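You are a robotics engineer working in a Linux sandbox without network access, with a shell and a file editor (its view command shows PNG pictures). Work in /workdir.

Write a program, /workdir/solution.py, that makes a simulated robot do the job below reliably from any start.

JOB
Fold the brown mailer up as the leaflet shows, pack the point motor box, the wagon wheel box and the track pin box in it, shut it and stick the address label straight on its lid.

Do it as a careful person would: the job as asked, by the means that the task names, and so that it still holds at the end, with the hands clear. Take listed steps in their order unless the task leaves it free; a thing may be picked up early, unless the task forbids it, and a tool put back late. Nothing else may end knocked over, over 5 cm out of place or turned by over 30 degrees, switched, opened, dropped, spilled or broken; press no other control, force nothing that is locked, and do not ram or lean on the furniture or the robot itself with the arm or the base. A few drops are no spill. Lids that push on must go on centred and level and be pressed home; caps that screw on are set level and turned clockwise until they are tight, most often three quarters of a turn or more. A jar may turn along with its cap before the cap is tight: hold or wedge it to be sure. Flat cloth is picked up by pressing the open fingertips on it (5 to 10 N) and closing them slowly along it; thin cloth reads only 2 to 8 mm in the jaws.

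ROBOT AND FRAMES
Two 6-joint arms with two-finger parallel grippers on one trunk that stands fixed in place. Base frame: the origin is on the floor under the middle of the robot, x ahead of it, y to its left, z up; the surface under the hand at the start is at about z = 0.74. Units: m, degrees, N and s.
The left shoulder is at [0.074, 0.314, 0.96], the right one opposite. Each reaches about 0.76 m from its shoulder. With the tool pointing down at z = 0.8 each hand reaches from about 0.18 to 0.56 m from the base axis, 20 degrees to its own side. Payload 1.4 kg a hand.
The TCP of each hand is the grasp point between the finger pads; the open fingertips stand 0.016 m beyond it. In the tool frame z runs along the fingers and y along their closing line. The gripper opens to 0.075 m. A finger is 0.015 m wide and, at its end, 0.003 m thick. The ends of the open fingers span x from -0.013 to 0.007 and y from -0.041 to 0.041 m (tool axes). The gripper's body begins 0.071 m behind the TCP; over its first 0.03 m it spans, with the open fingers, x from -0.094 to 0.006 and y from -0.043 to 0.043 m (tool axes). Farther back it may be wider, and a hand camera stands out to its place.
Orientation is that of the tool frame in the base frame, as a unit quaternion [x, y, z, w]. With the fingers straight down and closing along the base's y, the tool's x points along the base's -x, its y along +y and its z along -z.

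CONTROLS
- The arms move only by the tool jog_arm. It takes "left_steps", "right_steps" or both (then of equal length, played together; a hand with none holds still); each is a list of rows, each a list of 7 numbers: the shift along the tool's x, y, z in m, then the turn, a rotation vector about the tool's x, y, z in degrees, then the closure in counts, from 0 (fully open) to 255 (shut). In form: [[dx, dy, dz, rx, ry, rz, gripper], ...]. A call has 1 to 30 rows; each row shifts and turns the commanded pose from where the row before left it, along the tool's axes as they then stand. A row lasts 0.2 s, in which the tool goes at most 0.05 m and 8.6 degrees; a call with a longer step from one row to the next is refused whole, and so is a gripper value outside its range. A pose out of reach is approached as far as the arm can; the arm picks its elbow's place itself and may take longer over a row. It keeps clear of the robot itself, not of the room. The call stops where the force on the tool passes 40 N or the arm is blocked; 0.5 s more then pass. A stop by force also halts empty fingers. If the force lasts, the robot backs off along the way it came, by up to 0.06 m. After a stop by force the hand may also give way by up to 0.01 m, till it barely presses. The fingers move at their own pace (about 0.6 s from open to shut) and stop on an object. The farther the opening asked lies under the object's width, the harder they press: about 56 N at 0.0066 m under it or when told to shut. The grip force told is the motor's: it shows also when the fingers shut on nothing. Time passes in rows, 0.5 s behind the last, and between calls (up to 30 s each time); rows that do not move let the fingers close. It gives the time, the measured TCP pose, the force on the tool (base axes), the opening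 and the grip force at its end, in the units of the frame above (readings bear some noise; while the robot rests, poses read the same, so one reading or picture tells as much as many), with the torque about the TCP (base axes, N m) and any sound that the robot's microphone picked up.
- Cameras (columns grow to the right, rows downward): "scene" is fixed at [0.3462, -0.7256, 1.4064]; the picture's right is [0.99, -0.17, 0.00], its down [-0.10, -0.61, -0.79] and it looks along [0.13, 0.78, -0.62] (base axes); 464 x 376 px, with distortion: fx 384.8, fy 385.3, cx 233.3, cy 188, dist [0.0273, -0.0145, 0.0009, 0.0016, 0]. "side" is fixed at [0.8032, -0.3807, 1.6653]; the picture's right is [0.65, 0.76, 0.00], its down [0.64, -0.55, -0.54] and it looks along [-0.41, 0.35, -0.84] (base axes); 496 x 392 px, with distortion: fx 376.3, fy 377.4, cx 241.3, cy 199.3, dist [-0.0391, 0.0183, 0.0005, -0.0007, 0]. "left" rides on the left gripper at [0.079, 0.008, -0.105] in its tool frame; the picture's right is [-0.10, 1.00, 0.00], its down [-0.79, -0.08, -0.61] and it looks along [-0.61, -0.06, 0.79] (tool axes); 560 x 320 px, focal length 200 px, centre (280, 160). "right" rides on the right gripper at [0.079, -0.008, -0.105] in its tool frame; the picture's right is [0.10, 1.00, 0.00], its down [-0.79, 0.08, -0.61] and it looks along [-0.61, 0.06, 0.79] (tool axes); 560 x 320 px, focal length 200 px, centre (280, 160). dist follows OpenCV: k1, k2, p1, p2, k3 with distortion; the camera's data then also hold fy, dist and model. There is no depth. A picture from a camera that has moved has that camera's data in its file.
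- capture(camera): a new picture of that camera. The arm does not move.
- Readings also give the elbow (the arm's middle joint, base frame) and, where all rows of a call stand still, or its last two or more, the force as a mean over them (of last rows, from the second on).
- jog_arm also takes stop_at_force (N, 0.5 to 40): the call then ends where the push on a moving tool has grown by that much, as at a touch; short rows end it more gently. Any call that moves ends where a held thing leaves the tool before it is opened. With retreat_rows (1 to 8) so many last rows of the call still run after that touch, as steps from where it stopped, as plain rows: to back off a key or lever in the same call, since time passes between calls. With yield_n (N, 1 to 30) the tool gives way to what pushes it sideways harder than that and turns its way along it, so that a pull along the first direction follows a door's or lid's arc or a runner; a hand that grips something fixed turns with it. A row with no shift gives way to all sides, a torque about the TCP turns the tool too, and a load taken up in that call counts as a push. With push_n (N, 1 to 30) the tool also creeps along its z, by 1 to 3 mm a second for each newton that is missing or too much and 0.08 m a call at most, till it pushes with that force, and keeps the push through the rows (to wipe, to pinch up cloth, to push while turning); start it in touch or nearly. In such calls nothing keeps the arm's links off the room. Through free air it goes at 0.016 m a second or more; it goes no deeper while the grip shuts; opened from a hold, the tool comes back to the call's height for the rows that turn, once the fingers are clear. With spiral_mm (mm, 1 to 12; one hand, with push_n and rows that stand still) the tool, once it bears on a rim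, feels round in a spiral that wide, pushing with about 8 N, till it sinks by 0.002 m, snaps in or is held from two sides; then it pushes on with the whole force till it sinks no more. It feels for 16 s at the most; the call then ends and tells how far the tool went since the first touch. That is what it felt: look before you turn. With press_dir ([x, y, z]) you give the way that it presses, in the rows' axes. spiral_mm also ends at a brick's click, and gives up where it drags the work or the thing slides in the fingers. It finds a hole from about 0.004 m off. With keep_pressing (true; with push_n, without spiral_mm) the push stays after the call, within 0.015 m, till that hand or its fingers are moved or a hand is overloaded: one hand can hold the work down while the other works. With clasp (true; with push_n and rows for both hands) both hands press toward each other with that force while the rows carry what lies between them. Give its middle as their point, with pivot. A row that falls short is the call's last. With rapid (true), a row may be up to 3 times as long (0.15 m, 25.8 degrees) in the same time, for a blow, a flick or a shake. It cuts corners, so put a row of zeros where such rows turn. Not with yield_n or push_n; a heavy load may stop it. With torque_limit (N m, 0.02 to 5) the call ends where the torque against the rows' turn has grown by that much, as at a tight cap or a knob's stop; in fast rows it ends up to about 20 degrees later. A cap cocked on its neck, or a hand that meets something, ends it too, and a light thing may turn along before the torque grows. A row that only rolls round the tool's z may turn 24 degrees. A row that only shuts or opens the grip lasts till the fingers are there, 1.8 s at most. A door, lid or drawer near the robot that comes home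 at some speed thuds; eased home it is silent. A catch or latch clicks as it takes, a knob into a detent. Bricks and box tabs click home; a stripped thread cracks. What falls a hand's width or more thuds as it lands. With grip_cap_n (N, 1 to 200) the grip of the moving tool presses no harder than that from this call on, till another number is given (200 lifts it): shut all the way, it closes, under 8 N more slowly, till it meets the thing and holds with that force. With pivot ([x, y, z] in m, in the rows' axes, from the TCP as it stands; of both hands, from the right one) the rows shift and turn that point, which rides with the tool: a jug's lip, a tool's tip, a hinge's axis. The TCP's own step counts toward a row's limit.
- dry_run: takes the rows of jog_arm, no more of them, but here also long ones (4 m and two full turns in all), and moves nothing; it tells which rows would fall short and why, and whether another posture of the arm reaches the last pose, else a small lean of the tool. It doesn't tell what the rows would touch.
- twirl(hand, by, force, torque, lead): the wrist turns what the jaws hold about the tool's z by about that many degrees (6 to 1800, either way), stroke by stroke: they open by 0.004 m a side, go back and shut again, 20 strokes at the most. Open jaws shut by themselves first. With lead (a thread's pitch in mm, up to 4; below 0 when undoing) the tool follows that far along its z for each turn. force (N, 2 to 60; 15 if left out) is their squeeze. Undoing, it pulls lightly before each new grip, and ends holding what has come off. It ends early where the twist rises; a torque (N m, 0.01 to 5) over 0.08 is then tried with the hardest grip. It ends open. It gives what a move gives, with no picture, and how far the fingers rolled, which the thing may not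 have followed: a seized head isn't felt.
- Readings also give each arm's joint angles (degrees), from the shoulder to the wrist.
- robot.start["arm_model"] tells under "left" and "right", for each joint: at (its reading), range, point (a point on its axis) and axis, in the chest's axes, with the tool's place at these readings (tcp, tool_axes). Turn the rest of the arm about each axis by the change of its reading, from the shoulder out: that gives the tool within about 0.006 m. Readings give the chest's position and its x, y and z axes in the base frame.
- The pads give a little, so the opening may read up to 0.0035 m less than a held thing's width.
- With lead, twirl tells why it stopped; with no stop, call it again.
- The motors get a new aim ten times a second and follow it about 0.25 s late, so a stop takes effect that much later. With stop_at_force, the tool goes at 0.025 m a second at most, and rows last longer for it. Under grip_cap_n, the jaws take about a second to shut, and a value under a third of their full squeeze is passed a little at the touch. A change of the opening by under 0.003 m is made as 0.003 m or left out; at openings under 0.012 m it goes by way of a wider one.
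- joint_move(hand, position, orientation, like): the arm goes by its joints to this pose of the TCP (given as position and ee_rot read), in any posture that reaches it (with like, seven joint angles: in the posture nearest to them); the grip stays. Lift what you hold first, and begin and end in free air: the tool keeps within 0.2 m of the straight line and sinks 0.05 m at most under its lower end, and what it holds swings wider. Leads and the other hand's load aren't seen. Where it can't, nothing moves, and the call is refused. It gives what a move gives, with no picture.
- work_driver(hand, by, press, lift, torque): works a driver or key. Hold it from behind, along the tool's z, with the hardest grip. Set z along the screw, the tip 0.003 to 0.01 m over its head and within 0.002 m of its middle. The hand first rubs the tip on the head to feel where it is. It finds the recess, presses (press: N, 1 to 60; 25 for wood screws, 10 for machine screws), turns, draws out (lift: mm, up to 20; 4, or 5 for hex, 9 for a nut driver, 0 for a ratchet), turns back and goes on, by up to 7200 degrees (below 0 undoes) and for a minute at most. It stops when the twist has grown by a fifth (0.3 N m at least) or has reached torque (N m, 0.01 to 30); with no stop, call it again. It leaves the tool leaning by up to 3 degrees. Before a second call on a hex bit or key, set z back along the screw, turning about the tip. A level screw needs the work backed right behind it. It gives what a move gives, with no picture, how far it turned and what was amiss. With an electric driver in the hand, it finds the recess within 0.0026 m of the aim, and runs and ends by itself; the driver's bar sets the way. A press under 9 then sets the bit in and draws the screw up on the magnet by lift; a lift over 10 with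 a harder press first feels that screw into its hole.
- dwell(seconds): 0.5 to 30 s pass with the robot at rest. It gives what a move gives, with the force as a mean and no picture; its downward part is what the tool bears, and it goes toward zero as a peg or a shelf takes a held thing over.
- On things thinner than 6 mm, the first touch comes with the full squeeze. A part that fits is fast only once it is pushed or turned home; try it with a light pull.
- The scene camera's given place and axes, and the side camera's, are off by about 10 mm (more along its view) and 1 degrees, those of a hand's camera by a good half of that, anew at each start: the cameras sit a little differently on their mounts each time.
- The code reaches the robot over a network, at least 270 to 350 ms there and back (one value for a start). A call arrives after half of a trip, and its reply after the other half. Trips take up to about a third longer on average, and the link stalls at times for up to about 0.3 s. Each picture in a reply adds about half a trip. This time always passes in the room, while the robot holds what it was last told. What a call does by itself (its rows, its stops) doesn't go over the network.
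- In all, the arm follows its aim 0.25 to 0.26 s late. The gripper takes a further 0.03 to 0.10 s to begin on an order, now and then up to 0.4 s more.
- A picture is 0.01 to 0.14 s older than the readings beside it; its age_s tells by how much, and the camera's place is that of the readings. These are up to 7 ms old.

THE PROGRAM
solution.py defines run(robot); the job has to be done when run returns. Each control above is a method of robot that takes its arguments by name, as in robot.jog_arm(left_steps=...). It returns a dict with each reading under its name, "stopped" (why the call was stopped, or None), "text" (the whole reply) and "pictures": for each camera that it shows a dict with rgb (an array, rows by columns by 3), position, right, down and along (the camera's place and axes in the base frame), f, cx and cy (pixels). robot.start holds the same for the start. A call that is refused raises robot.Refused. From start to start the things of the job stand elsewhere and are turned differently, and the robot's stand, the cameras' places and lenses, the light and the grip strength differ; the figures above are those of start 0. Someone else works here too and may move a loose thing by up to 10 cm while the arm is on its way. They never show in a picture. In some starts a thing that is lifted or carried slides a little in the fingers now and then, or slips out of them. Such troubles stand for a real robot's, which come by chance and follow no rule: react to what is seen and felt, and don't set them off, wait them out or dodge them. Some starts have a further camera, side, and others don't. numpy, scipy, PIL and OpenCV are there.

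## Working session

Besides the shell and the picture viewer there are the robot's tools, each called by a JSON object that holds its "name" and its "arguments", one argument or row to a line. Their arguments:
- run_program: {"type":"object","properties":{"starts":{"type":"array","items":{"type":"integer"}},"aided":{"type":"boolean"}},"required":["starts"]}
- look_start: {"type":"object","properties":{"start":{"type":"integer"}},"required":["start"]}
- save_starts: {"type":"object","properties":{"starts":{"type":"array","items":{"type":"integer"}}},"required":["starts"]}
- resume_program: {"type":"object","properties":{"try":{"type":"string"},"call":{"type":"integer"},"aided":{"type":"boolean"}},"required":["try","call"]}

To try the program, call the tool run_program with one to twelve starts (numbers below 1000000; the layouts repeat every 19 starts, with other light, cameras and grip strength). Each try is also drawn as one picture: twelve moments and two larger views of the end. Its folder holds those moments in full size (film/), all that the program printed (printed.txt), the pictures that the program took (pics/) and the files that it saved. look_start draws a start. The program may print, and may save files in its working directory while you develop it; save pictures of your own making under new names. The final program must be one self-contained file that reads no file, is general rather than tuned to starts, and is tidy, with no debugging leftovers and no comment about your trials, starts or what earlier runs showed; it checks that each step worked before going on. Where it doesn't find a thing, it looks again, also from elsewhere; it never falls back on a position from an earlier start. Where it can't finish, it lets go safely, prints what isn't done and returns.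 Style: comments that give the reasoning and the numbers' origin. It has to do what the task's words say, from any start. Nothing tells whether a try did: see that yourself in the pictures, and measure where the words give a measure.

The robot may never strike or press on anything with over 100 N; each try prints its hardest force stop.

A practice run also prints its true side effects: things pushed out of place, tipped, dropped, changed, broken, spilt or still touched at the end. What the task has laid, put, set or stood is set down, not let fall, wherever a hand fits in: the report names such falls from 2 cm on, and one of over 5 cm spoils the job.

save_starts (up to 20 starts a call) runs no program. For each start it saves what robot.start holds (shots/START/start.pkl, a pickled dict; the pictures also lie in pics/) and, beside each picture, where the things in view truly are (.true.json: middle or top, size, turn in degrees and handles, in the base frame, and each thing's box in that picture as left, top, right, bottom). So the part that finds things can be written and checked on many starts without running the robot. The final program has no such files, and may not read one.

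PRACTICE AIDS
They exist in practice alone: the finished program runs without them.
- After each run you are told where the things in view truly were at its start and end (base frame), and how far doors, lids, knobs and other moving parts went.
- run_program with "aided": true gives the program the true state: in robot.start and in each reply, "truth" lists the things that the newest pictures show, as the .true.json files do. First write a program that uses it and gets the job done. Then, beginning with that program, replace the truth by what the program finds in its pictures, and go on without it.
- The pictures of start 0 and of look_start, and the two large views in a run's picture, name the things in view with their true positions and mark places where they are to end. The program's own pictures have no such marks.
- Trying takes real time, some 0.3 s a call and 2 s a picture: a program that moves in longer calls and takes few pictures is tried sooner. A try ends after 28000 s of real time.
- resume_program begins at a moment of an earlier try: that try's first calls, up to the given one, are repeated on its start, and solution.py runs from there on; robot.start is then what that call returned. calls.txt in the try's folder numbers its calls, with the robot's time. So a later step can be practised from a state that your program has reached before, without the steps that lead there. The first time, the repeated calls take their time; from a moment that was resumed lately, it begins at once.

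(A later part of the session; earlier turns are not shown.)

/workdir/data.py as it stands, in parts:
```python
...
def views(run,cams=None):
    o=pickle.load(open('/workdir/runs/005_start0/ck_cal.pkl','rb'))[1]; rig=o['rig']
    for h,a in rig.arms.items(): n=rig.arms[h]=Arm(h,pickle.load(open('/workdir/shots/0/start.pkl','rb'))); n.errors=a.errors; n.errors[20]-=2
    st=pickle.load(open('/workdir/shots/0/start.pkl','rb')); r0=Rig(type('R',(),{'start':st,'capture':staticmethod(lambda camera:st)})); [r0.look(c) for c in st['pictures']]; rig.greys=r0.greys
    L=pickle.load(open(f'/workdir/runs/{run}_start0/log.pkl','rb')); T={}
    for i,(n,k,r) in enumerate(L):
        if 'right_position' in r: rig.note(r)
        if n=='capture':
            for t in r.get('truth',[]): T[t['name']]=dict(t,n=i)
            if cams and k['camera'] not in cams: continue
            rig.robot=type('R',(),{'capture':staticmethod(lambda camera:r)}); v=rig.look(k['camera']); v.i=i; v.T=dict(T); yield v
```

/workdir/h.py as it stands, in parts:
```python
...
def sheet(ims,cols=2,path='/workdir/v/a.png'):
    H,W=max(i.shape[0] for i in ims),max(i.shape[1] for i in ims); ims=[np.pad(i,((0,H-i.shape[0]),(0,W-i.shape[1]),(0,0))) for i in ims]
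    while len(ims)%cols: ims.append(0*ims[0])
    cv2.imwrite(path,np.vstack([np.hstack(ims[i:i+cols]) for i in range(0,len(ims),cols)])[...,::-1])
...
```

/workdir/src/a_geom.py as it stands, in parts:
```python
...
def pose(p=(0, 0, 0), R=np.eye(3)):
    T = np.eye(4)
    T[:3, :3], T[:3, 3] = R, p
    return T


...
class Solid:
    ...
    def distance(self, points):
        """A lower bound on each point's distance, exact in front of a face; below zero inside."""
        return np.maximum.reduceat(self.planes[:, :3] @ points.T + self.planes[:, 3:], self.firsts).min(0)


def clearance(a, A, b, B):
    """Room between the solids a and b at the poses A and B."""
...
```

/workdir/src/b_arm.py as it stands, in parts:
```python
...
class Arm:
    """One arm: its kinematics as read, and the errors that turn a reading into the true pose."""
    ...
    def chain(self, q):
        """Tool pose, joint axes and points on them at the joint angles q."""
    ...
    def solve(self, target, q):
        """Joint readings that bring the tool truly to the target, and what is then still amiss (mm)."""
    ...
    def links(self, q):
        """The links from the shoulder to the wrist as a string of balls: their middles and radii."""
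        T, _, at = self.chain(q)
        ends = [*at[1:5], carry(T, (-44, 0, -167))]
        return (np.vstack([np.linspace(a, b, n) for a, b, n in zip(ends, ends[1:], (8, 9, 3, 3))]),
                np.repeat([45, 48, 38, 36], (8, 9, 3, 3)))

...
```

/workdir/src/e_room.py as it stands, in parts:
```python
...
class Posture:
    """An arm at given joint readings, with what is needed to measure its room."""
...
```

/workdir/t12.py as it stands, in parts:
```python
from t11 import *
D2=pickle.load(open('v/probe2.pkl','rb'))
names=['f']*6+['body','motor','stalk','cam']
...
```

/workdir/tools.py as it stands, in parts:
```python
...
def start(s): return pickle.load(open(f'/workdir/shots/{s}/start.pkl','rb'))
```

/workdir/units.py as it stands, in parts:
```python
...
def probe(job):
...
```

```bash
cd /workdir; cat src/d2_things.py; cat h.py; cat t1.py; cat mkc.py; cat units.py
```

```text
# ---------------------------------------------------------------- seeing the other things

def marks(points, facing, weight):
    """Rows of a template: a point, the side that it is seen from, and whether the thing's look is expected there."""
    points = np.reshape(points, (-1, 3))
    return np.c_[points, np.broadcast_to(facing, points.shape), np.broadcast_to(weight, len(points))]


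def slab_marks(length, width, height, depths, middle=0.0):
    """Template of a block whose top is at z = 0: points just inside and outside its outline, at several depths."""
    rows = []
    for out, half, span in (((1, 0, 0), length, width), ((-1, 0, 0), length, width),
                            ((0, 1, 0), width, length), ((0, -1, 0), width, length)):
        out = np.array(out, float)
        edge = out * half / 2 + np.outer(np.linspace(-0.42, 0.42, 7), np.cross(UP, out) * span) + (middle, 0, 0)
        for d in depths:
            # The outline runs along the foot of a side that faces the camera, and along the top of the others.
            rows += [marks(edge - d * out, UP, 1), marks(edge + d * out, -out, -1),
                     marks(edge + d * out - height * UP, out, -1), marks(edge - (height - min(d, height / 2)) * UP, out, 1)]
    return np.vstack(rows)


def masked(view, mailer, panels):
    """The view with these panels of the mailer counted as hidden."""
    view = copy(view)
    view.hidden = view.hidden.copy()
    for name in panels:
        cover(view, carry(mailer.panel(name), SLABS[name].pieces[0]))
    return view


def ramp(x, width):
    return np.clip(x / width, -1, 1).astype(np.float32)


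def brown(view):
    """Card is 0.46 redder than blue by the table's measure, the board 0.3; the dark and the boxes are left out."""
    return ramp(np.minimum.reduce([view.red - view.blue - 0.2, 0.6 - view.red, view.light + 1.6]), 0.12)


def white(view):
    """The label is the brightest thing near it; the table has over 0.7 of its light, its feeder under 0.45."""
    brightest = cv2.dilate(view.light, np.ones((161 if view.hand else 61,) * 2, np.uint8))
    return ramp(np.exp(view.light - brightest) - 0.56, 0.14)


class Thing:
    """A thing that is found by its look; its frame lies in the middle of its top unless said otherwise."""

    def __init__(self, name, likeness, template, solid, top, region, yaws, size=None, rough=None):
        """The template's marks hug the edges; the rough one's, if there is one, lie well inside the faces."""
        self.name, self.likeness, self.template, self.solid, self.size = name, likeness, template, Solid(solid), size
        self.top, self.region, self.yaws, self.frame = top, region, yaws, None
        self.rough, self.least = (template, 0.4) if rough is None else (rough, 0.58)    # the share that must agree

    def agreement(self, views, images, places, template):
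        """For places (x, y, yaw, z): how much more speaks for each than for a chance likeness, and how much was in sight."""
        c, s = cosd(places[:, 2:3]), sind(places[:, 2:3])
        X, facing = (np.stack([c * x - s * y, s * x + c * y, z + 0 * c], -1) for x, y, z in (template.T[:3], template.T[3:6]))
        X += places[:, None, [0, 1, 3]]
        score, support = np.zeros((2, len(places)))
        for view, image in zip(views, images):
            uv = view.pixels(X)
            seen = view.shows(uv) & (view.depth(X) > 25) & (((view.pose[:3, 3] - X) * facing).sum(-1) > 0)
            seen = seen * np.minimum(view.f[0] / np.maximum(view.depth(X), 25), 1.2) ** 2     # a near view tells more
            score += (seen * view.sample(uv, image)) @ template[:, 6]
            support += seen @ abs(template[:, 6])
        return score - 0.6 * self.least * support, support

    def climb(self, views, images, template, place, steps, rounds):
        """Step to the best neighbouring place, with steps that halve whenever none is better."""
        moves = np.unique(np.stack(np.meshgrid(*[(-1, 0, 1)] * 4), -1).reshape(-1, 4) * steps, axis=0)
        for _ in range(4 * rounds):
            score, support = self.agreement(views, images, place + moves, template)
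            best = score.argmax()
            place = place + moves[best]
            if not moves[best].any():
                moves, rounds = moves / 2, rounds - 1
                if not rounds:
                    break
        return score[best], place

    def places(self, views):
        """The likeliest frames in the thing's whole region."""
        images = [self.likeness(v) for v in views]
        x0, x1, y0, y1 = self.region
        spots = block(range(x0, x1, 10), range(y0, y1, 10), [0]) @ np.eye(3, 4) + (0, 0, 0, self.top)
        if self.size:       # where nothing of the right look is near, there is no need to try
            ring = marks(block((-14, 0, 14), (-14, 0, 14), [0]), UP, 1)
            score, support = self.agreement(views, images, spots, ring)
            spots = spots[score > -0.85 * support]
        places = (spots[::1 if self.size else 3, None] + np.outer(self.yaws, (0, 0, 1, 0))).reshape(-1, 4)
        few = self.rough[::1 + len(self.rough) // 70]
        score = np.concatenate([[]] + [self.agreement(views, images, places[i:i + 3000], few)[0] for i in range(0, len(places), 3000)])
        seeds = []
        for place in places[np.argsort(-score)[:400]]:
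            if len(seeds) < 8 and all(np.linalg.norm(place - seed) > 22 for seed in seeds):
                seeds.append(place)
        return [level(*seed) for seed in seeds]

    def find(self, views, near=None, rise=0.0, lenient=False):
        """Look near a frame, or else all over; with `rise` the height is sought too. Says if it was seen."""
        images = [self.likeness(v) for v in views]
        frames = self.places(views) if near is None else [near, near @ level(0, 0, 180, 0)][:1 + (max(self.yaws) > 180)]
        tries = [self.climb(views, images, self.rough, np.r_[T[:2, 3], yaw_of(T), T[2, 3]], (6, 6, 6, 0), 1) for T in frames]
        if not tries:
            return False
        place = self.climb(views, images, self.template, max(tries, key=lambda t: t[0])[1], (3, 3, 3, rise), 5)[1]
        (score,), (support,) = self.agreement(views, images, place[None], self.rough)
        self.quality = (score + 0.6 * self.least * support) / max(support, 0.05 * abs(self.rough[:, 6]).sum())
        seen = self.quality > self.least - 0.1 * lenient
        if seen:
            self.frame = level(*place)
        return seen


def box(name, size, likeness):
    """A box has one colour, but for a white band along the right half of its top."""
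    length, width, height = size
    template = slab_marks(*size, (1, 3, 7))
    template[(template[:, 5] > 0) & (template[:, 1] < 0.1 * width), 6] = 0
    band = block(np.linspace(-0.4, 0.4, 7) * length, (-0.3 * width, -0.05 * width), [0])
    template = np.r_[template[template[:, 6] != 0], marks(band, UP, -1), marks(band * (1, -1, 1) + (0, 0.1 * width, 0), UP, 1)]
    return Thing(name, likeness, template, [block((-length / 2, length / 2), (-width / 2, width / 2), (-height, 0))],
                 TABLE + BOARD + height, (150, 830, -330, 660), range(0, 360, 20), size)


BOARD = 6.0         # thickness of the board that the boxes lie on
FEEDER = 75.0       # height of the label's feeder


def other_things():
    """The boxes, largest first, the label on its feeder, the board and the leaflet; measures are from pictures."""
    boxes = [box("point motor box", (85, 50, 17), lambda v: ramp(np.minimum(-0.1 - v.red, 0.3 - abs(v.blue)), 0.08)),
             box("wagon wheel box", (75, 45, 16), lambda v: ramp(np.minimum(-0.3 - v.blue - v.red, 0.55 - v.red), 0.2)),
             box("track pin box", (60, 40, 16), lambda v: ramp(v.red + 0.3 * v.blue - 0.4, 0.25))]
    # The white label's last 24 mm stand out over the near edge of the dark feeder.
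    label, feeder = slab_marks(80, 60, 0, (0.7, 2, 6)), slab_marks(118, 120, FEEDER, (8,), 43) * (1, 1, 1, 1, 1, 1, -0.7)
    label = np.r_[label[(label[:, 0] > -8) & ((label[:, 6] < 0) | (label[:, 5] > 0))], feeder[(feeder[:, 0] > 0) | (feeder[:, 2] < -9)],
                  marks(block((55, 75), (-40, -20, 0, 20, 40), [0]), UP, -3)]
    faces = np.r_[marks(block((-2, 14, 30), (-20, 0, 20), [0]), UP, 3), marks(block((0, 25), (-45, 45), [0]), UP, -3),
                  marks(block((55, 85), (-45, 0, 45), [0]), UP, -2), marks(block((-28,), (-20, 0, 20), [0]), UP, 1),
                  slab_marks(118, 120, FEEDER, (14,), 43).reshape(16, 7, 7)[np.arange(16) % 4 > 0, 1::2].reshape(-1, 7) * (1, 1, 1, 1, 1, 1, -1)]
    label = Thing("label", white, label,
                  [block((-16, 102), (-60, 60), (-FEEDER, 0)), block((-41, 0), (-31, 31), (-2, 1))],
                  TABLE + FEEDER, (230, 680, -620, -120), range(-50, 51, 10), (80, 60, 0), faces)
    board = Thing("board", lambda v: ramp(np.maximum(v.red - v.blue - 0.15, -0.15 - v.red), 0.1), slab_marks(110, 240, BOARD, (3, 10)),
                  [block((-55, 55), (-120, 120), (-BOARD, 0))], TABLE + BOARD, (200, 780, 130, 600), range(0, 180, 10), (110, 240, BOARD))
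    # The leaflet's frame is the middle of its foot; it leans at 60 degrees and has ten dark pictures in three rows.
    slope = turn((0, -60, 0))
    pictures = np.r_[block((140, 225), (-153, -52, 52, 153), [0]), block([55], (-85, 102), [0]), block([55], (-145, 80), [0])]
    paper = np.r_[block((188, 115), (-195, -98, 4, 104, 200), [0]), block((20, 55), (-190, -20, 25, 185), [0])]
    sheet = np.r_[marks(pictures @ slope.T, slope[:, 2], -1.5), marks(paper @ slope.T, slope[:, 2], 1)]
    leaflet = Thing("leaflet", lambda v: ramp(v.light - cv2.blur(v.light, (41, 41)), 0.15), sheet,
                    [np.r_[block((0, 165), (-212, 212), [0]), block([155], (-212, 212), [268])]], TABLE, (540, 950, -250, 250), range(-30, 31, 6))
    return boxes, label, board, leaflet


def mailer_thing(mailer):
    """The mailer in its present shape as a thing to look for: it is brown all over."""
    flat = block(range(-120, 310, 16), range(-232, 240, 16), [CARD])
    points = np.vstack([carry(T, flat[covers(name, flat[:, :2])]) for name, T in unfold(mailer.angles).items()])
    return Thing("mailer", brown, marks(points, UP, 1), SLABS["floor"].pieces, TABLE, (180, 600, -250, 250), range(-45, 46, 5), (1, 1, 1))
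"""dev harness for the real program"""
import glob, pickle, time, os, sys, traceback, types, copyreg, json
lib=types.ModuleType('lib'); sys.modules['lib']=lib
_src=os.path.join(os.getcwd(),'src') if os.path.isdir('src') else '/workdir/src'
for _f in sorted(glob.glob(_src+'/*.py')): exec(compile(open(_f).read(),_f,'exec'),lib.__dict__)
from lib import *
np.set_printoptions(precision=1,suppress=True,linewidth=200)
TN={'front wall':'front','back wall':'back','lid':'lid','tuck flap':'tuck','tuck':'tuck','lid tuck':'tuck'}
for _h in HANDS: TN.update({f'{_h} front ear':f'{_h} front ear',f'{_h} back ear':f'{_h} back ear',f'{_h} outer wall':f'{_h} outer',f'{_h} wall top':f'{_h} top',f'{_h} inner wall':f'{_h} inner',f'{_h} lid wing':f'{_h} wing'})
short=lambda n:''.join(w[0] for w in n.split()[:-1]).upper()+n.split()[-1]
def tight(r,lim=12): return ' '.join(f'{k}={v:.0f}' for k,v in sorted(r.items(),key=lambda x:x[1]) if v<lim).replace('fingers ','f:')
def _vstate(v):
    d={k:x for k,x in v.__dict__.items() if k not in('smooth','even','red','blue','light','dbg')}
    d['rgb']=cv2.imencode('.png',v.rgb)[1]; d['hidden']=cv2.imencode('.png',v.hidden)[1]; return d
def _vset(v,d):
    v.__dict__.update(d); v.rgb=cv2.imdecode(v.rgb,1); v.hidden=cv2.imdecode(v.hidden,0); v.smooth=cv2.GaussianBlur(v.rgb.astype(np.float32),(0,0),0.7); v.balance(v.grey)
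View.__getstate__=_vstate; View.__setstate__=_vset
def _tset(t,d):
    b,*r=other_things(); t.__dict__.update({x.name:x for x in b+r}[d['name']].__dict__); t.__dict__.update(d)
Thing.__getstate__=lambda t:{k:x for k,x in t.__dict__.items() if k not in('likeness','template','rough','solid','region','yaws')}; Thing.__setstate__=_tset
Rig.__getstate__=lambda r:{k:x for k,x in r.__dict__.items() if k not in('robot',)}|{'reply':{k:x for k,x in r.reply.items() if k not in('pictures','truth')}}
class Rec:
    def __init__(s,robot,n=0):
        s.r=robot; s.start=robot.start; s.Refused=robot.Refused; s.f=open('log.txt','w'); s.n=n; s.T={}; s.vf=open('views.pkl','wb'); s.t0=time.time(); s.eat(robot.start)
    def eat(s,r):
        for t in r.get('truth',[]): s.T[t['name'].replace('brown mailer ','')]=dict(t,n=s.n)
    def __getattr__(s,n):
        if n.startswith('__'): raise AttributeError(n)
        def f(**k):
            r=getattr(s.r,n)(**k); s.n+=1
            if n=='capture': s.eat(r)
            if r.get('stopped'): s.p('   STOP',s.n,r['stopped'][:110])
            for key in r:
                if 'sound' in key or 'hear' in key or 'reach' in key: s.p('   NOTE',s.n,key[:30],str(r[key])[:80]); open('notes.txt','a').write(r['text']+'\n')
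            return r
        return f
    def p(s,*a): print(*[round(float(x),1) if isinstance(x,(float,np.floating)) else x for x in a],file=s.f,flush=True)
    def true_angles(s,since=-1): return {TN[n]:t['now'] for n,t in s.T.items() if 'now' in t and t['n']>since and n in TN}
    def true_frame(s,n='brown mailer',a=90):
        m=s.T.get(n); return m and level(m['centre'][0]*1000,m['centre'][1]*1000,m['yaw']+a,TABLE if n=='brown mailer' else m['centre'][2]*1000)
B=None
def log(*a): B.p(*a) if B else print(*a)
lib.log=log; lib.B_LOG=lambda *a: (B or 'grip' in a[0]) and a[1]<(10 if B else 6) and log(*a)
_look=Rig.look
def look(rig,c):
    v=_look(rig,c); v.grey=rig.greys[c]
    if B: v.n=B.n; pickle.dump(('view',B.n,v,B.T),B.vf); B.vf.flush()
    return v
Rig.look=look
_see=Job.see
def see(job,first=None,ranges=None,*a,**k):
    creases=ranges or {}
    if not B: return _see(job,first,creases,*a,**k)
    n=B.n; pickle.dump(('see',n,job.mailer,(first,creases,a,k)),B.vf); who=sys._getframe(1).f_code.co_name; F0=job.frame
    try: f=_see(job,first,creases,*a,**k)
    except Trouble: log(f'[{B.n}] {who} LOST',{short(c):round(x) for c,x in B.true_angles(n).items() if abs(x-job.angles[c])>5}); raise
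    A=B.true_angles(n); F=B.true_frame(); d=gap(F0,job.frame)[[0,1,5]]
    out=' '.join(f"{short(c)}={job.angles[c]:.0f}"+(f"/{A[c]:.0f}" if c in A else '') for c in CREASES if c in creases or c in A and abs(A[c]-job.angles[c])>5)
    if who in('approach','drive') and not creases and not out and abs(d).max()<(5 if who=='approach' else 12) and f.share>.65 and B.T['brown mailer']['tilt']<2: return f
    log(f'[{B.n}] {who} {B.n-n}v {f.share:.2f}/{f.met}','moved%s'%d if abs(d).max()>2.5 else '','e%s'%gap(F,job.frame)[[0,1,5]].round() if F is not None else '',('TILT%s'%B.T['brown mailer']['tilt'] if F is not None and B.T['brown mailer']['tilt']>1 else ''),out)
    return f
Job.see=see
def check(job,tag):
    pickle.dump((B.n,job,B.T),open(f'ck_{tag}.pkl','wb')); log('CHECK',tag,B.n,f'{time.time()-B.t0:.0f}s cpu{time.process_time():.0f}',job.frame[:2,3].round(),round(yaw_of(job.frame)))
lib.B_MARK=lambda job,tag:check(job,tag) if B else MARKS.append(f"{tag}({job.frame[0,3]:.0f},{job.frame[1,3]:.0f},{yaw_of(job.frame):.0f})")
MARKS=[]
def runner(robot,body,ck=None):
    global B,JOB
    B=Rec(robot)
    if ck: B.n,job,B.T=pickle.load(open(ck,'rb')); job.rig.robot=B; job.__dict__.update({'tipped':False,**job.__dict__}); job.rig.__dict__.setdefault('clicks',0); [a.__dict__.setdefault('bias',np.eye(4)) for a in job.arms.values()]; job.expect({})
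    else: job=Job(B)
    JOB=job
    try:
        for tag in body(job) or (): check(job,tag)
    except Exception: log(traceback.format_exc()[-700:])
    finally: job.__dict__.pop('see',0); pickle.dump((B.n,job,B.T),open('ck_last.pkl','wb'))
def records(d):
    f=open(d+'/views.pkl','rb')
    while True:
        try: yield pickle.load(f)
        except EOFError: return
def bright(v,k=1): return cv2.resize((255*(v.rgb/255.)**0.75).astype(np.uint8),None,fx=k,fy=k,interpolation=cv2.INTER_CUBIC)
def sheet(ims,cols=2,path='/workdir/v/a.png'):
    H,W=max(i.shape[0] for i in ims),max(i.shape[1] for i in ims); ims=[np.pad(i,((0,H-i.shape[0]),(0,W-i.shape[1]),(0,0))) for i in ims]
    while len(ims)%cols: ims.append(0*ims[0])
    cv2.imwrite(path,np.vstack([np.hstack(ims[i:i+cols]) for i in range(0,len(ims),cols)])[...,::-1])
def dbg(v,k=1):
    im=bright(v,k)
    if hasattr(v,'dbg'):
      for t,o,ok,uv,n in zip(*v.dbg): cv2.circle(im,tuple(int(c) for c in (uv+n*o*ok+.5)*k),1 if k>1 else 0,[(0,255,255),(0,255,0),(255,0,255)][t] if ok and abs(o)<1 else (255,0,0),-1)
    return im[::-1,::-1] if v.hand else im
def tframe(T,n='brown mailer',a=90):
    m=T[n]; return level(m['centre'][0]*1000,m['centre'][1]*1000,m['yaw']+a,TABLE if n=='brown mailer' else m['centre'][2]*1000)
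lib.print=lambda *a: log('  !!',*a)
SPY=set()
_play=Rig.play
def play(rig,paths,*a,**k):
    f=sys._getframe(1); g=f; who=[]
    while g and len(who)<2:
        if not g.f_code.co_filename.endswith('/h.py') and g.f_code.co_name not in('go','play'): who.append(g.f_code.co_qualname.split('.<')[0].split('.')[-1]+':%d'%g.f_lineno)
        g=g.f_back
    if B: B.who=(' '.join(who),list(paths),rig)
    r=_play(rig,paths,*a,**k)
    for h in paths:
        d=gap(rig.arms[h].command,rig.arms[h].read)
        if B and f.f_code.co_name=='travel' and np.linalg.norm(d[:3])>11: log('   LAG',B.n,h,d.round(),rig.arms[h].force.round(),rig.arms[h].q.round())
    while f.f_code.co_filename.endswith(('b_arm.py','h.py')):
        if f.f_code.co_name in('settle','bear'): return r
        f=f.f_back
    if B and f.f_code.co_qualname.split('.<')[0] in SPY:
        h=next(iter(paths)); arm=rig.arms[h]; n=B.n; rig.look(h); A=B.true_angles(n); ch={c:x for c,x in A.items() if abs(x-LAST.get(c,0))>1.5}; LAST.update(ch)
        log(f'     {n} L{f.f_lineno} {h[0]}',carry(inverse(JOB.frame)@arm.now(),TIP).round(),arm.force.round(),f'w{arm.opening:.0f} g{arm.squeeze:.0f}',' '.join(f'{short(c)}={x:.0f}' for c,x in ch.items()),slid())
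    return r
LAST={}; Rig.play=play
_note=Rig.note
def note(rig,reply):
    r=_note(rig,reply)
    if B and hasattr(B,'who'):
        a={h:dict(now=x.now(),read=x.read,q=x.q,force=x.force,w=x.opening,g=x.squeeze,before=x.command,bias=x.bias,trim=x.trim) for h,x in rig.arms.items()}
        with open('trace.pkl','ab') as f: pickle.dump((B.n,B.who[0],B.who[1],a,JOB.mailer and JOB.frame,reply.get('heard'),reply['stopped']),f)
    return r
Rig.note=note
def slid():
    F=B.true_frame(); d=gap(LAST.setdefault('F',F),F)[[0,1,5]]; t=B.T['brown mailer']['tilt']
    if abs(d).max()>1.5: LAST['F']=F; return f'slid{d.round()}'+(f' tilt{t}' if t>1 else '')
    return f'tilt{t}' if t>1 else ''
SPLIT={}
_go=Rig.go
def go(rig,h,*keys,**k):
    f=sys._getframe(1); n=SPLIT.get(f.f_code.co_name,99)
    for i in range(0,len(keys),n): r=_go(rig,h,*keys[i:i+n],**k)
    return r
Rig.go=go
_touch=Rig.touch
def touch(rig,h,*a,**k):
    e=_touch(rig,h,*a,**k)
    if abs(e)>5: log('   touch',h,e,rig.arms[h].force.round())
    return e
Rig.touch=touch
class DryRobot:
    class Refused(Exception): pass
def dry(s,body,d=None,lim=6):
    """kinematic dry run from a calibrated job"""
    job=pickle.load(open(d,'rb'))[1] if d else layout(s); rig=job.rig; rig.robot=DryRobot; rig.robot.start=pickle.load(open(f'/workdir/shots/{s%19}/start.pkl','rb')); worst={}
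    def fake(paths,*a,**k):
        f=sys._getframe(1)
        while f.f_code.co_filename.endswith(('b_arm.py','/h.py')): f=f.f_back
        for i in range(max(map(len,paths.values()))):
            for h,p in paths.items():
                a=rig.arms[h]; a.q,a.grip=p[min(i,len(p)-1)]; a.aim_q=a.q; a.opening=a.opening if a.load else a.grip; a.command=a.read=a.chain(a.q)[0]; a.force=np.zeros(3); a.squeeze=9
            if i%2==0:
              for h in paths:
                for n,v in job.room(h,rig.arms[h].q,rig.arms[h].grip).items():
                    if n!='fingers table' and n not in FINGERS_ON_CARD and v<lim and not(f.f_code.co_name in('take_box','put_box','peel_label') and n.startswith('fingers')) and not(f.f_code.co_name in('roll_side','seat_wall') and n.split()[-1] in('inner','top','outer')) and not(n in PANELS and h in job.busy and f.f_code.co_qualname.split('.')[0] in('raise_back','slide')): key=f.f_code.co_qualname.split('.<')[0]+':'+h[0]+':'+n; worst[key]=min(v,worst.get(key,99))
    def fsee(first=None,ranges=None,**k):
        creases=ranges or {}
        if sys._getframe(1).f_code.co_name=='drive': L=sys._getframe(1).f_locals; job.mailer=Mailer(between(job.frame,L['target'](),.3*L['share']/(1-.7*L['share'])),job.angles)
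        if sys._getframe(1).f_code.co_name=='nip': job.expect({c:8 for c in creases})
        if 'left front ear' in creases and 'right front ear' in creases and job.angles['front']>80: job.expect({'left front ear':-30,'right front ear':-30})
    rig.play=fake; rig.wait=rig.bear=lambda *a,**k:None; rig.touch=lambda h,T,*a,**k:rig.go(h,T); rig.pinch=lambda h,a,b,**k:rig.grasp(h,a+5 if a>20 else 0); job.see=fsee; job.spot=lambda *a,**k:None; lib.on_feeder=lambda j:sys._getframe(1).f_code.co_name=='act'; lib.label_on_lid=lambda j:j.frame; rig.look=lambda c:None; Thing.find=lambda *a,**k:False; out=MARKS; out.clear()
    try: body(job)
    except Exception as e: out.append(' '.join(traceback.format_exc().split())[-200:] if not isinstance(e,Defeat) else 'DEFEAT '+str(e))
    print(s,' '.join(out),'|',tight(worst,lim),flush=True); return job
def layout(s):
    import lay2; return lay2.make(s)

def pick(robot,cases):
    ck,body=min(cases,key=lambda c:abs((pickle.load(open(c[0],'rb'))[1].rig.reply['t'] if c[0] else 0)-robot.start['t'])); runner(robot,body,ck)
from h import *
import glob
for d in sorted(glob.glob('runs/09*_start*/survey.pkl')):
    vs,M,T=pickle.load(open(d,'rb')); G=M.frame@inverse(tframe(T)); L=G@tframe(T,'address label'); o=[d[5:16]]
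    vm=[masked(v,M,PANELS) for v in vs]; raw=[copy(v) for v in vs[:4] if 1]
    for v in raw: v.pose=v.raw
    for name,S in (('fixed',[v for v in vs if not v.hand]),('raw',raw)):
        lab=other_things()[1]; lab.least=.58; ok=lab.find(S,lenient=name=='raw'); o.append(f'{name} {lab.quality:.2f} {gap(L,lab.frame)[[0,1,5]].round() if ok else None}')
    bs,_,board,leaf=other_things()
    for t in bs+[board,leaf]:
        ok=t.find([v for v in vm if v.good],lenient=True); n={'board':'order board'}.get(t.name,t.name)
        o.append(f'{t.quality:.2f}'+(f'({np.linalg.norm(gap(G@tframe(T,n,0),t.frame)[:2]):.0f})' if ok and n in T else '' if ok else 'X'))
    b=mailer_thing(Mailer(np.eye(4))); b.find(raw,lenient=True); o.append(f'M{b.quality:.2f}({np.linalg.norm(gap(M.frame,b.frame)[:2]):.0f})')
    print(*o)
from h import *
import glob
for d in sorted(glob.glob('runs/09*_start*')):
    if not os.path.exists(d+'/ck_cal.pkl') or os.path.exists(d+'/survey.pkl'): continue
    n,job,T=pickle.load(open(d+'/ck_cal.pkl','rb')); vs=[]
    for r in records(d):
        if r[1]>n: break
        if r[0]=='view': vs.append(r[2])
    out=[]
    for v in vs[:-1]:
        s=sight(v,job.mailer); v.good=bool(s); v.raw=v.pose
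        if s: v.pose=job.frame@s[1]
        out.append(v)
    pickle.dump((out,job.mailer,T),open(d+'/survey.pkl','wb'))
from h import *
import h as H
def label_test(job):
    F=job.frame; p=carry(F,(np.clip(470-F[0,3],0,190),0,0)); lib.TOP=3.0; lib.PLACE=level(0,-20,0,3.0)
    job.mailer=Mailer(level(p[0],p[1]+20,0)); job.see=lambda *a,**k:None; H.SPY={'peel_label','lay_label','smooth_label'}
    try: stick_label(job)
    finally: log('T',{n:(np.round(np.array(t.get('centre',t.get('top',0)))*1000),t.get('yaw')) for n,t in H.B.T.items() if 'label' in n},job.label.frame[:3,3],yaw_of(job.label.frame),'want',(job.frame@lib.PLACE)[:3,3])
def probe(job):
    rig=job.rig; dice=np.random.default_rng(1); out=[]; job.park()
    for i in range(420):
        h=HANDS[i%2]; k=SIDE[h]; arm=job.arms[h]; arm.errors*=0; arm.trim=np.eye(4)
        y,z=dice.uniform(-30,280)*k,dice.uniform(745,830); lean=(dice.uniform(-5,50),-k*dice.uniform(-35,55)); facing=-k*dice.uniform(-40,110)
        A=tool((460,y,z),lean,facing); q,miss=arm.reach(A)
        if miss>2: continue
        for x in range(460,150,-4):
            q2,miss=arm.solve(tool((x,y,z),lean,facing),q)
            if miss>2: break
            q=q2; Z=arm.chain(q)[0]
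            if Posture(arm,q,0).room({})['stand']<-30: break
        if Posture(arm,q,0).room({})['stand']>15: continue
        M=arm.chain(arm.reach(tool((420,250*k,900),(15,0)))[0])[0]
        rows=[[*map(float,s[:3,3]/1000),*map(float,turn_of(s)),128] for s in (inverse(arm.bias@arm.command)@M,inverse(M)@A,inverse(A)@Z)]
        try: r=rig.robot.dry_run(**{h+'_steps':rows})
        except Exception as e: log(e); continue
        out.append((h,A,Z,q,r['text']))
    pickle.dump(out,open('probe.pkl','wb')); log(len(out),out[0][-1],out[1][-1])
```

```bash
cd /workdir; cat > t2.py <<'E'
from h import *
P=pickle.load(open('runs/091_start19/probe.pkl','rb'))
print(len(P))
for p in P[:6]: print(p[0],p[1][:3,3],p[2][:3,3],p[4][:700],'\n')
E
python3 t2.py; cat tr.py; cat ov; cat sl; cat ed.py; cat e1.py | head -20
```

```text
394
left [462.3 140.8 836.4] [154.3 140.8 836.4] left hand would fall short: row 3 (row 3: the arm would meet the robot's body; short by 0.046 m and 0.0 degrees; no clear posture reaches the last pose from here) 

right [ 457.6 -107.   830.4] [ 149.6 -107.   830.4] right hand would fall short: row 3 (row 3: the arm would meet the robot's body; short by 0.067 m and 0.0 degrees; no clear posture reaches the last pose from here) 

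left [459.5 212.9 804.1] [155.9 213.2 804.5] left hand would fall short: row 3 (row 3: the arm would meet the robot's body; short by 0.115 m and 0.0 degrees; no clear posture reaches the last pose from here) 

right [ 458.2 -106.   771.9] [ 150.2 -106.   771.9] right hand would fall short: row 3 (row 3: the arm would meet the robot's body; short by 0.149 m and 0.0 degrees; no clear posture reaches the last pose from here) 

left [453.8 213.2 779.5] [266.4 213.8 779.5] left hand would fall short: row 3 (row 3: the arm would meet the robot's body; short by 0.01 m and 0.0 degrees; no clear posture reaches the last pose from here; it does with the tool turned by [6.0, 9.0, -10.0] degrees about the base axes) 

right [ 456.5 -186.4  804.6] [ 148.5 -186.5  804.6] right hand would fall short: row 3 (row 3: the arm would meet the robot's body; short by 0.108 m and 0.0 degrees; no clear posture reaches the last pose from here) 

"""tr RUN_START a b [w]: trace of calls (tip in the mailer's frame, or base with w)"""
import sys
from h import *
d='runs/'+sys.argv[1].replace('_','_start'); a,b=int(sys.argv[2]),int(sys.argv[3]); f=open(d+'/trace.pkl','rb'); rs=[]
try:
    while 1: rs.append(pickle.load(f))
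except EOFError: pass
I=lambda v:'['+' '.join('%d'%round(x) for x in v)+']'
for r,nx in zip(rs,rs[1:]+rs[-1:]):
    n,who,hs,A,F,heard,st=r
    if a<=n<=b:
        F=np.eye(4) if F is None or len(sys.argv)>4 else F; s=f'{n} {who}'
        for h in HANDS:
            x=A[h]; y=nx[3][h]
            if h in hs: s+=f" {h[0]}{I(carry(inverse(F)@x['now'],TIP))} F{I(x['force'])} w{x['w']:.0f} g{x['g']:.0f} lead{I(gap(x['read']@pose(TIP),y['bias']@y['before']@pose(TIP)))}"
            elif np.linalg.norm(x['force'])>4: s+=f" ({h[0]} F{I(x['force'])})"
        print(s,heard or '',(st or '')[:50])
#!/bin/bash
# ov RUN : overview
for d in /workdir/runs/$(printf %03d $((10#$1)))_start${2:-*}; do echo "== $(basename $d): $(grep '^CHECK' $d/log.txt | awk '{printf "%s:%s ",$2,$3}') $(grep '^CHECK' $d/log.txt | tail -1 | awk '{print $4}')"; grep -E '!!|^lib\.|Error|LAG|LOST|crack|thud|passed its|blocked|  label ' $d/log.txt | sed 's/\. / /g; s/  */ /g' | cut -c1-130 | uniq | head -${3:-9}; done
#!/bin/bash
# sl RUN [n] [start] [grep -v pattern]
for d in /workdir/runs/$(printf %03d $((10#$1)))_start${3:-*}; do echo "== $(basename $d)"; grep -Ev '^ *[~^]|^  File "(/workdir/h|sol)|^    [a-z_.]+(\(| =|$)|^    (raise|return|yield|for|if|try)|^Traceback|^res' $d/log.txt | grep -Ev "${4:-ZZZZ}" | uniq -f1 | sed 's/\. / /g; s/\.\]/]/g; s/  */ /g; s/\[ /[/g' | cut -c1-150 | tail -${2:-30}; done
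import glob,sys
sys.tracebacklimit=0
def path(f): return f if '/' in f else glob.glob('/workdir/src/'+f+'*')[0]
def sub(f,*pairs):
    f=path(f); s=open(f).read()
    for a,b in zip(pairs[::2],pairs[1::2]):
        if s.count(a)!=1: print('FAILED',f,s.count(a),a[:90]); continue
        s=s.replace(a,b)
    open(f,'w').write(s)
def cut(f,a,b,new):
    f=path(f); s=open(f).read()
    if s.count(a)!=1: return print('FAILED cut',f,s.count(a),a[:90])
    i=s.index(a); k=s.index(b,i+1) if b else len(s)
    open(f,'w').write(s[:i]+new+s[k:])
from ed import *
sub('d2_','''        self.rough = template if rough is None else rough
''','''        self.rough, self.least = (template, 0.4) if rough is None else (rough, 0.58)    # the share that must agree
''','''how much speaks for each in the views, and how much was in sight to judge by."""''','''how much more speaks for each than for a chance likeness, and how much was in sight."""''',
'''        return score, support
''','''        return score - 0.6 * self.least * support, support
''','''score > -0.6 * support]''','''score > -0.85 * support]''',
'''    def find(self, views, near=None, rise=0.0, least=0.4):''','''    def find(self, views, near=None, rise=0.0, lenient=False):''',
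'''        self.quality = score / max(support, 0.05 * abs(self.rough[:, 6]).sum())
        if self.quality > least:
            self.frame = level(*place)
        return self.quality > least
''','''        self.quality = (score + 0.6 * self.least * support) / max(support, 0.05 * abs(self.rough[:, 6]).sum())
        seen = self.quality > self.least - 0.1 * lenient
        if seen:
            self.frame = level(*place)
        return seen
''')
sub('f_job','''    for thing in (job.label, job.leaflet, *job.boxes, job.board):
        thing.find(views, least=0.3)
```

```bash
cd /workdir; cat > t2.py <<'E'
from h import *
import collections
P=pickle.load(open('runs/091_start19/probe.pkl','rb'))
st=pickle.load(open('shots/0/start.pkl','rb')); arms={h:Arm(h,st) for h in HANDS}
C=collections.Counter(re.sub(r'[-\d.]+','#',p[4])[:110] for p in P); print(C.most_common(8))
D=[]
for h,A,Z,q,t in P:
    arm=arms[h]
    if 'row 1' in t or 'row 2' in t: continue
    s=re.search(r"row 3: the arm would meet the robot's body; short by ([\d.]+)",t)
    if not s and 'short' in t: continue
    d=float(s[1])*1000 if s else 0
    T=pose((d,0,0))@Z; qq,miss=arm.solve(T,q)
    p=Posture(arm,qq,38)
    body=clearance(p.solids[1],p.tool,STAND,np.eye(4)); fing=clearance(p.solids[0],p.tool,STAND,np.eye(4)); links=(STAND.distance(p.balls)-p.radii)
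    D.append((h,T,qq,bool(s),body,fing,links[8:].min(),8+links[8:].argmin(),d))
pickle.dump(D,open('v/probe2.pkl','wb'))
hit=[d for d in D if d[3]]; print(len(D),len(hit))
m=np.array([min(d[4:7]) for d in hit]); print(np.percentile(m,[0,5,25,50,75,90,95,100]))
for d in sorted(hit,key=lambda d:-min(d[4:7]))[:45]: print(d[0][0],d[1][:3,3].round(),d[2].round(),np.array(d[4:9]).round())
print([round(min(d[4:7])) for d in D if not d[3]])
E
python3 t2.py
```

```text
[("left hand would fall short: row # (row #: the arm would meet the robot's body; short by # m and # degrees; no ", 177), ("right hand would fall short: row # (row #: the arm would meet the robot's body; short by # m and # degrees; no", 177), ('every row is in reach', 39), ("right hand would fall short: row #, # (row #: the arm can't take that pose from this posture; short by # m and", 1)]
393 354
[-17.7 -14.9 -12.3  -4.5   4.4  12.4  17.6  32.7]
r [ 321. -154.  759.] [ 36.  18. 157. -32. 111.  37.] [33. 91. 36. 18. 93.]
r [322.  21. 762.] [ 62.  39. 110.  11. 129.  47.] [33. 85. 35. 22. 91.]
l [322. 244. 766.] [ 21.  13. 164. -35. 110.  23.] [32. 82. 37. 22. 46.]
r [ 307. -115.  781.] [ 22.  22. 164. -57.  68.  22.] [25. 54. 26. 16. 45.]
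r [ 324. -114.  780.] [ 46.  17. 153. -28. 122.  43.] [ 30.  88.  23.  22. 182.]
r [320. -74. 803.] [ 60.  38. 107.  46. 147.  82.] [ 23.  49.  29.  22. 144.]
r [ 313. -153.  760.] [ 19.  24. 165. -55.  76.  21.] [28. 56. 22. 16. 40.]
l [236. 259. 822.] [  8.  -7. 149.  29.  84.  -3.] [21. 37. 77. 22. 83.]
l [314. 132. 760.] [ 48.  23. 145. -15. 120.  12.] [21. 77. 32. 22. 86.]
l [323.  26. 766.] [ 65.  57.  86.  54. 149.  60.] [21. 69. 27. 16. 48.]
l [305. 265. 773.] [ 28.  15. 150.   3. 131.  49.] [ 21.  50.  55.  22. 158.]
r [ 294. -139.  756.] [  7.  36. 157. -50.  43.  20.] [33. 60. 20. 16. 75.]
r [ 312. -235.  793.] [ 31.   4. 161. -14. 129.  54.] [ 19.  52.  22.  22. 145.]
r [ 322. -228.  777.] [ -5.  19. 167. -49.  60.  17.] [19. 71. 32. 16. 30.]
r [ 317. -118.  772.] [ 41.  17. 158. -32. 114.  70.] [19. 74. 23. 22. 86.]
r [ 323. -228.  781.] [ 38.  17. 158. -28. 131.   5.] [ 18.  76.  25.  22. 165.]
l [228. 227. 835.] [-15.  10. 146.  34.  46.  -4.] [18. 29. 55. 22. 74.]
l [248. 190. 769.] [  4.  15. 156.  -3.  46. -35.] [18. 23. 54. 16. 75.]
l [280. -17. 797.] [ 50.  22. 148. -42.  83.  18.] [ 18.  29.  33.  22. 133.]
r [ 217. -249.  838.] [ 21.  -4. 143.  41.  91.  -7.] [23. 17. 86. 19. 62.]
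r [313. -59. 769.] [ 51.  23. 136.   0. 120.  79.] [ 17.  71.  39.  22. 156.]
l [291.  70. 793.] [ 49.  12. 155. -33. 100.   5.] [ 16.  35.  24.  22. 147.]
l [294. 179. 772.] [ 32.   9. 166. -35.  94. -11.] [20. 48. 15. 22. 42.]
r [ 324. -182.  786.] [ 29.   7. 161. -27. 108.  40.] [14. 77. 37. 22. 80.]
r [ 317. -257.  788.] [ 31.  12. 152.  -4. 133.  37.] [ 14.  55.  49.  22. 172.]
l [219.  32. 759.] [ 41.  28. 153. -39.  52.  -3.] [14. 21. 20. 16. 61.]
l [318. 231. 768.] [ 36.  19. 153. -16. 127.   4.] [ 14.  79.  41.  22. 102.]
r [319. -65. 811.] [ 38.  19. 163. -62.  89.  35.] [13. 52. 30. 22. 67.]
l [323. -13. 790.] [ 62.  36. 108.  20. 131.  47.] [ 13.  72.  37.  22. 180.]
r [323. -19. 790.] [ 57.  28. 123.   8. 126.  54.] [ 13.  69.  38.  22. 179.]
r [ 314. -274.  761.] [-18.  22. 154. -17.  52.   2.] [ 13.  77.  38.  16. 107.]
r [223. -44. 800.] [ 51.  14. 135.  13.  70. -35.] [13. 12. 53. 22. 70.]
r [294.  -5. 828.] [ 52.  15. 156. -52.  95.  18.] [ 12.  35.  30.  22. 150.]
r [298. -13. 796.] [ 64.  23. 142. -29. 123.   4.] [ 16.  44.  12.  22. 157.]
r [ 321. -205.  776.] [  1.  21. 167. -52.  65.  32.] [12. 74. 28. 16. 28.]
r [226. -97. 818.] [ 32.  -2. 157.  -4.  50. -45.] [12. 13. 46. 22. 73.]
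r [ 224. -101.  783.] [ 28.  12. 158. -16.  46. -34.] [12. 14. 39. 22. 70.]
r [317. -68. 781.] [ 49.  20. 137.  -0. 118.  70.] [ 12.  67.  44.  22. 172.]
r [226. -99. 773.] [ 35.  11. 159. -18.  55. -46.] [12. 13. 23. 22. 74.]
l [223. 228. 796.] [ 40.  19. 136.  39.  99. -33.] [12. 12. 43. 22. 69.]
r [325. -32. 799.] [ 59.  29. 120.  15. 135.  58.] [ 12.  60.  31.  22. 182.]
l [242. -15. 778.] [ 62.  36. 105.  35.  86. -38.] [11. 13. 33. 22. 90.]
r [310.  -2. 762.] [ 48.  32. 148. -51.  94.  39.] [30. 56. 11. 16. 61.]
l [206. 192. 824.] [ -0.  -3. 158.  19.  53.  13.] [11. 14. 39. 22. 52.]
r [310. -52. 776.] [ 53.  23. 151. -41. 112.  17.] [ 23.  62.  11.  22. 168.]
[-20, 9, 17, -18, -4, -19, -12, -15, 7, -18, 8, -18, 18, -17, 6, -19, -22, 0, -21, -8, 13, 13, -21, 5, -19, 18, 11, 12, -19, -20, -19, -19, -19, 17, 19, 8, 10, -18, 2]
```

```bash
cd /workdir; cat > t3.py <<'E'
from h import *
from scipy.optimize import least_squares
D=pickle.load(open('v/probe2.pkl','rb'))
st=pickle.load(open('shots/0/start.pkl','rb')); arms={h:Arm(h,st) for h in HANDS}
hit=np.array([d[3] for d in D]); Ts=np.array([d[1] for d in D]); at=np.array([arms[d[0]].chain(d[2])[2] for d in D])
W=np.einsum('nij,j->ni',Ts,[-44,0,-167,1])[:,:3]
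def sdf(P,x0,z0,z1):
    dx=P[...,0]-x0; dz=np.maximum(z0-P[...,2],P[...,2]-z1)
    return np.hypot(np.maximum(dx,0),np.maximum(dz,0))+np.minimum(np.maximum(dx,dz),0)
def parts(p):
    x0,z0,z1=p[:3]; out=[]
    t=np.linspace(0,1,9)[:,None,None]
    for i,(a,b) in enumerate(((at[:,2],at[:,3]),(at[:,3],at[:,4]),(at[:,4],W))):
        out.append(sdf(a+t*(b-a),x0,z0,z1).min(0)-p[3+i])
    for s in p[6:].reshape(-1,4):
        out.append(sdf(np.einsum('nij,j->ni',Ts,np.r_[s[:3],1])[:,:3],x0,z0,z1)-s[3])
    return np.array(out)
best=None; rng=np.random.default_rng(0)
for trial in range(14):
    p0=np.r_[170,850,880,45,45,45,0,0,0,20,-20,0,-50,40,-44,0,-100,50,-44,0,-160,40,80,0,-110,25]+rng.normal(0,8,26)*(trial>0)
    def f(p):
        d=parts(p).min(0); return np.r_[np.where(hit,d,np.minimum(d,0)),(p-p0)*.02]
    r=least_squares(f,p0,loss='soft_l1',f_scale=3)
    if best is None or r.cost<best.cost: best=r
p=best.x; d=parts(p); print(best.cost,p[:6]); print(p[6:].reshape(-1,4)); print(np.percentile(d.min(0)[hit],[0,5,25,50,75,95,100]),np.bincount(d.argmin(0)[hit]),d.min(0)[~hit].min())
E
python3 t3.py
```

```text
1191.4043494216378 [290.2 836.  848.2  43.3  13.5  10.2]
[[ -0.7  -0.7  -3.3  -3.6]
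 [  9.1  -5.2 -41.2  -1. ]
 [  0.8  -0.5 -18.2  -1.7]
 [ -4.5  -3.9 -97.4  -0. ]
 [  3.5  -6.4 -70.5  -1. ]]
[-5.9 -4.3 -1.6  0.   1.8  5.5 18.8] [  0   1   1  44  80  50  65 113] -5.034635152590675
```

```bash
cd /workdir; cat > t3.py <<'E'
from h import *
from scipy.optimize import least_squares
D=pickle.load(open('v/probe2.pkl','rb'))
st=pickle.load(open('shots/0/start.pkl','rb')); arms={h:Arm(h,st) for h in HANDS}
D2=list(D)
for d in D:
  if d[3]:
    for dx in (12,40):
        T=pose((dx,0,0))@d[1]; q,m=arms[d[0]].solve(T,d[2])
        if m<1: D2.append((d[0],T,q,False))
D=D2
hit=np.array([d[3] for d in D]); Ts=np.array([d[1] for d in D]); at=np.array([arms[d[0]].chain(d[2])[2] for d in D])
W=np.einsum('nij,j->ni',Ts,[-44,0,-167,1])[:,:3]
def sdf(P,x0,z0,z1):
    dx=P[...,0]-x0; dz=np.maximum(z0-P[...,2],P[...,2]-z1)
    return np.hypot(np.maximum(dx,0),np.maximum(dz,0))+np.minimum(np.maximum(dx,dz),0)
def parts(p):
    x0,z0,z1=p[:3]; out=[]
    t=np.linspace(0,1,9)[:,None,None]
    for i,(a,b) in enumerate(((at[:,2],at[:,3]),(at[:,3],at[:,4]),(at[:,4],W))):
        out.append(sdf(a+t*(b-a),x0,z0,z1).min(0)-p[3+i])
    for s in p[6:].reshape(-1,4):
        out.append(sdf(np.einsum('nij,j->ni',Ts,np.r_[s[:3],1])[:,:3],x0,z0,z1)-s[3])
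    return np.array(out)
best=None; rng=np.random.default_rng(0)
P0=np.r_[170,850,880,45,45,45,0,0,0,20,-20,0,-50,40,-44,0,-100,50,-44,0,-160,40,80,0,-110,25,-70,0,-80,30,0,40,-70,20,0,-40,-70,20]
for trial in range(10):
    p0=P0+rng.normal(0,8,len(P0))*(trial>0)
    def f(p):
        d=parts(p).min(0); return np.r_[np.where(hit,d,np.minimum(d,0)),(p-P0)*np.r_[.1,.1,.1,[.03]*(len(p)-3)]]
    r=least_squares(f,p0,loss='soft_l1',f_scale=3,max_nfev=80)
    print(round(r.cost),end=' ')
    if best is None or r.cost<best.cost: best=r
p=best.x; d=parts(p); print(best.cost,p[:6]); print(p[6:].reshape(-1,4)); print(np.percentile(d.min(0)[hit],[0,5,25,50,75,95,100]),np.bincount(d.argmin(0)[hit]),d.min(0)[~hit].min())
for i in np.argsort(-abs(d.min(0))*hit)[:12]: print(D[i][0][0],D[i][1][:3,3].round(),D[i][2].round(),d[:,i].min().round(),d[:,i].argmin())
E
python3 t3.py
```

```text
1556 2719 3890 1153 1708 1692 1768 1681 1535 1591 1152.704630747097 [319.4 851.6 844.9  45.   16.9  13.6]
[[  -7.7   -0.6   -8.4    5.4]
 [ -28.9   -5.9  -43.     6.3]
 [ -46.4   -1.9  -56.3    6.3]
 [ -21.3   11.3 -111.6    7.4]
 [   0.8   -1.3  -87.8    5.7]
 [ -17.8   -3.3  -21.6    6.4]
 [  -4.8   47.8  -69.4    5.3]
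 [  21.2  -17.6  -55.3    5.6]]
[-2.8 -1.8 -0.6  0.7  2.6  6.4  9.5] [ 0  1  1 46 60 58 26 48 49 36 29] -4.28941527158535
r [ 211. -124.  798.] [ 21.   4. 168. -18.  62.  59.] 10.0 5
l [314. 132. 760.] [ 48.  23. 145. -15. 120.  12.] 9.0 6
r [ 183. -148.  774.] [ 52.  21. 134.  35. 102.  44.] 9.0 7
l [246. 268. 791.] [ 44.   8. 157.  11. 119. -40.] 8.0 10
r [ 242. -103.  811.] [ 59.  10. 137.  19. 108.  -6.] 8.0 4
l [219.  32. 759.] [ 41.  28. 153. -39.  52.  -3.] 8.0 6
r [ 315. -138.  793.] [ 26.   8. 156. -22.  87.  35.] 7.0 4
l [204. 265. 790.] [ 38.  11. 148.  29. 115.  14.] 7.0 5
l [208.  82. 802.] [ 25.  18. 166. -35.  52.  69.] 7.0 10
l [322. 244. 766.] [ 21.  13. 164. -35. 110.  23.] 7.0 5
r [240. -22. 788.] [ 50.  19. 160. -51.  74.  -5.] 7.0 7
l [233. -11. 811.] [ 64.  15. 131.  15. 111.  99.] 7.0 9
```

```bash
cd /workdir; cat > t4.py <<'E'
from h import *
D=pickle.load(open('v/probe2.pkl','rb'))
hit=[d for d in D if d[3]]
x=np.array([d[1][0,3] for d in hit]); print(np.histogram(x,np.arange(150,400,10)))
im=np.full((600,1200,3),255,np.uint8)
for d in hit:
    m=min(d[4:7]); c=[(255,0,0),(0,160,0),(0,0,255)][int(np.argmin(d[4:7]))]
    cv2.circle(im,(int((d[1][0,3]-150)*2.4),int(350-m*8)),3,c,-1)
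    cv2.circle(im,(600+int(d[8]*2.4),int(350-m*8)),3,c,-1)
cv2.line(im,(0,350),(1200,350),(0,0,0)); cv2.line(im,(600,0),(600,600),(0,0,0))
sheet([im],1)
E
python3 t4.py
```

```text
(array([ 0,  0,  6, 16, 16, 27, 22, 38, 22, 37, 29, 14, 11, 18, 21, 24, 33, 20,  0,  0,  0,  0,  0,  0]), array([150, 160, 170, 180, 190, 200, 210, 220, 230, 240, 250, 260, 270, 280, 290, 300, 310, 320, 330, 340, 350, 360, 370, 380, 390]))
```

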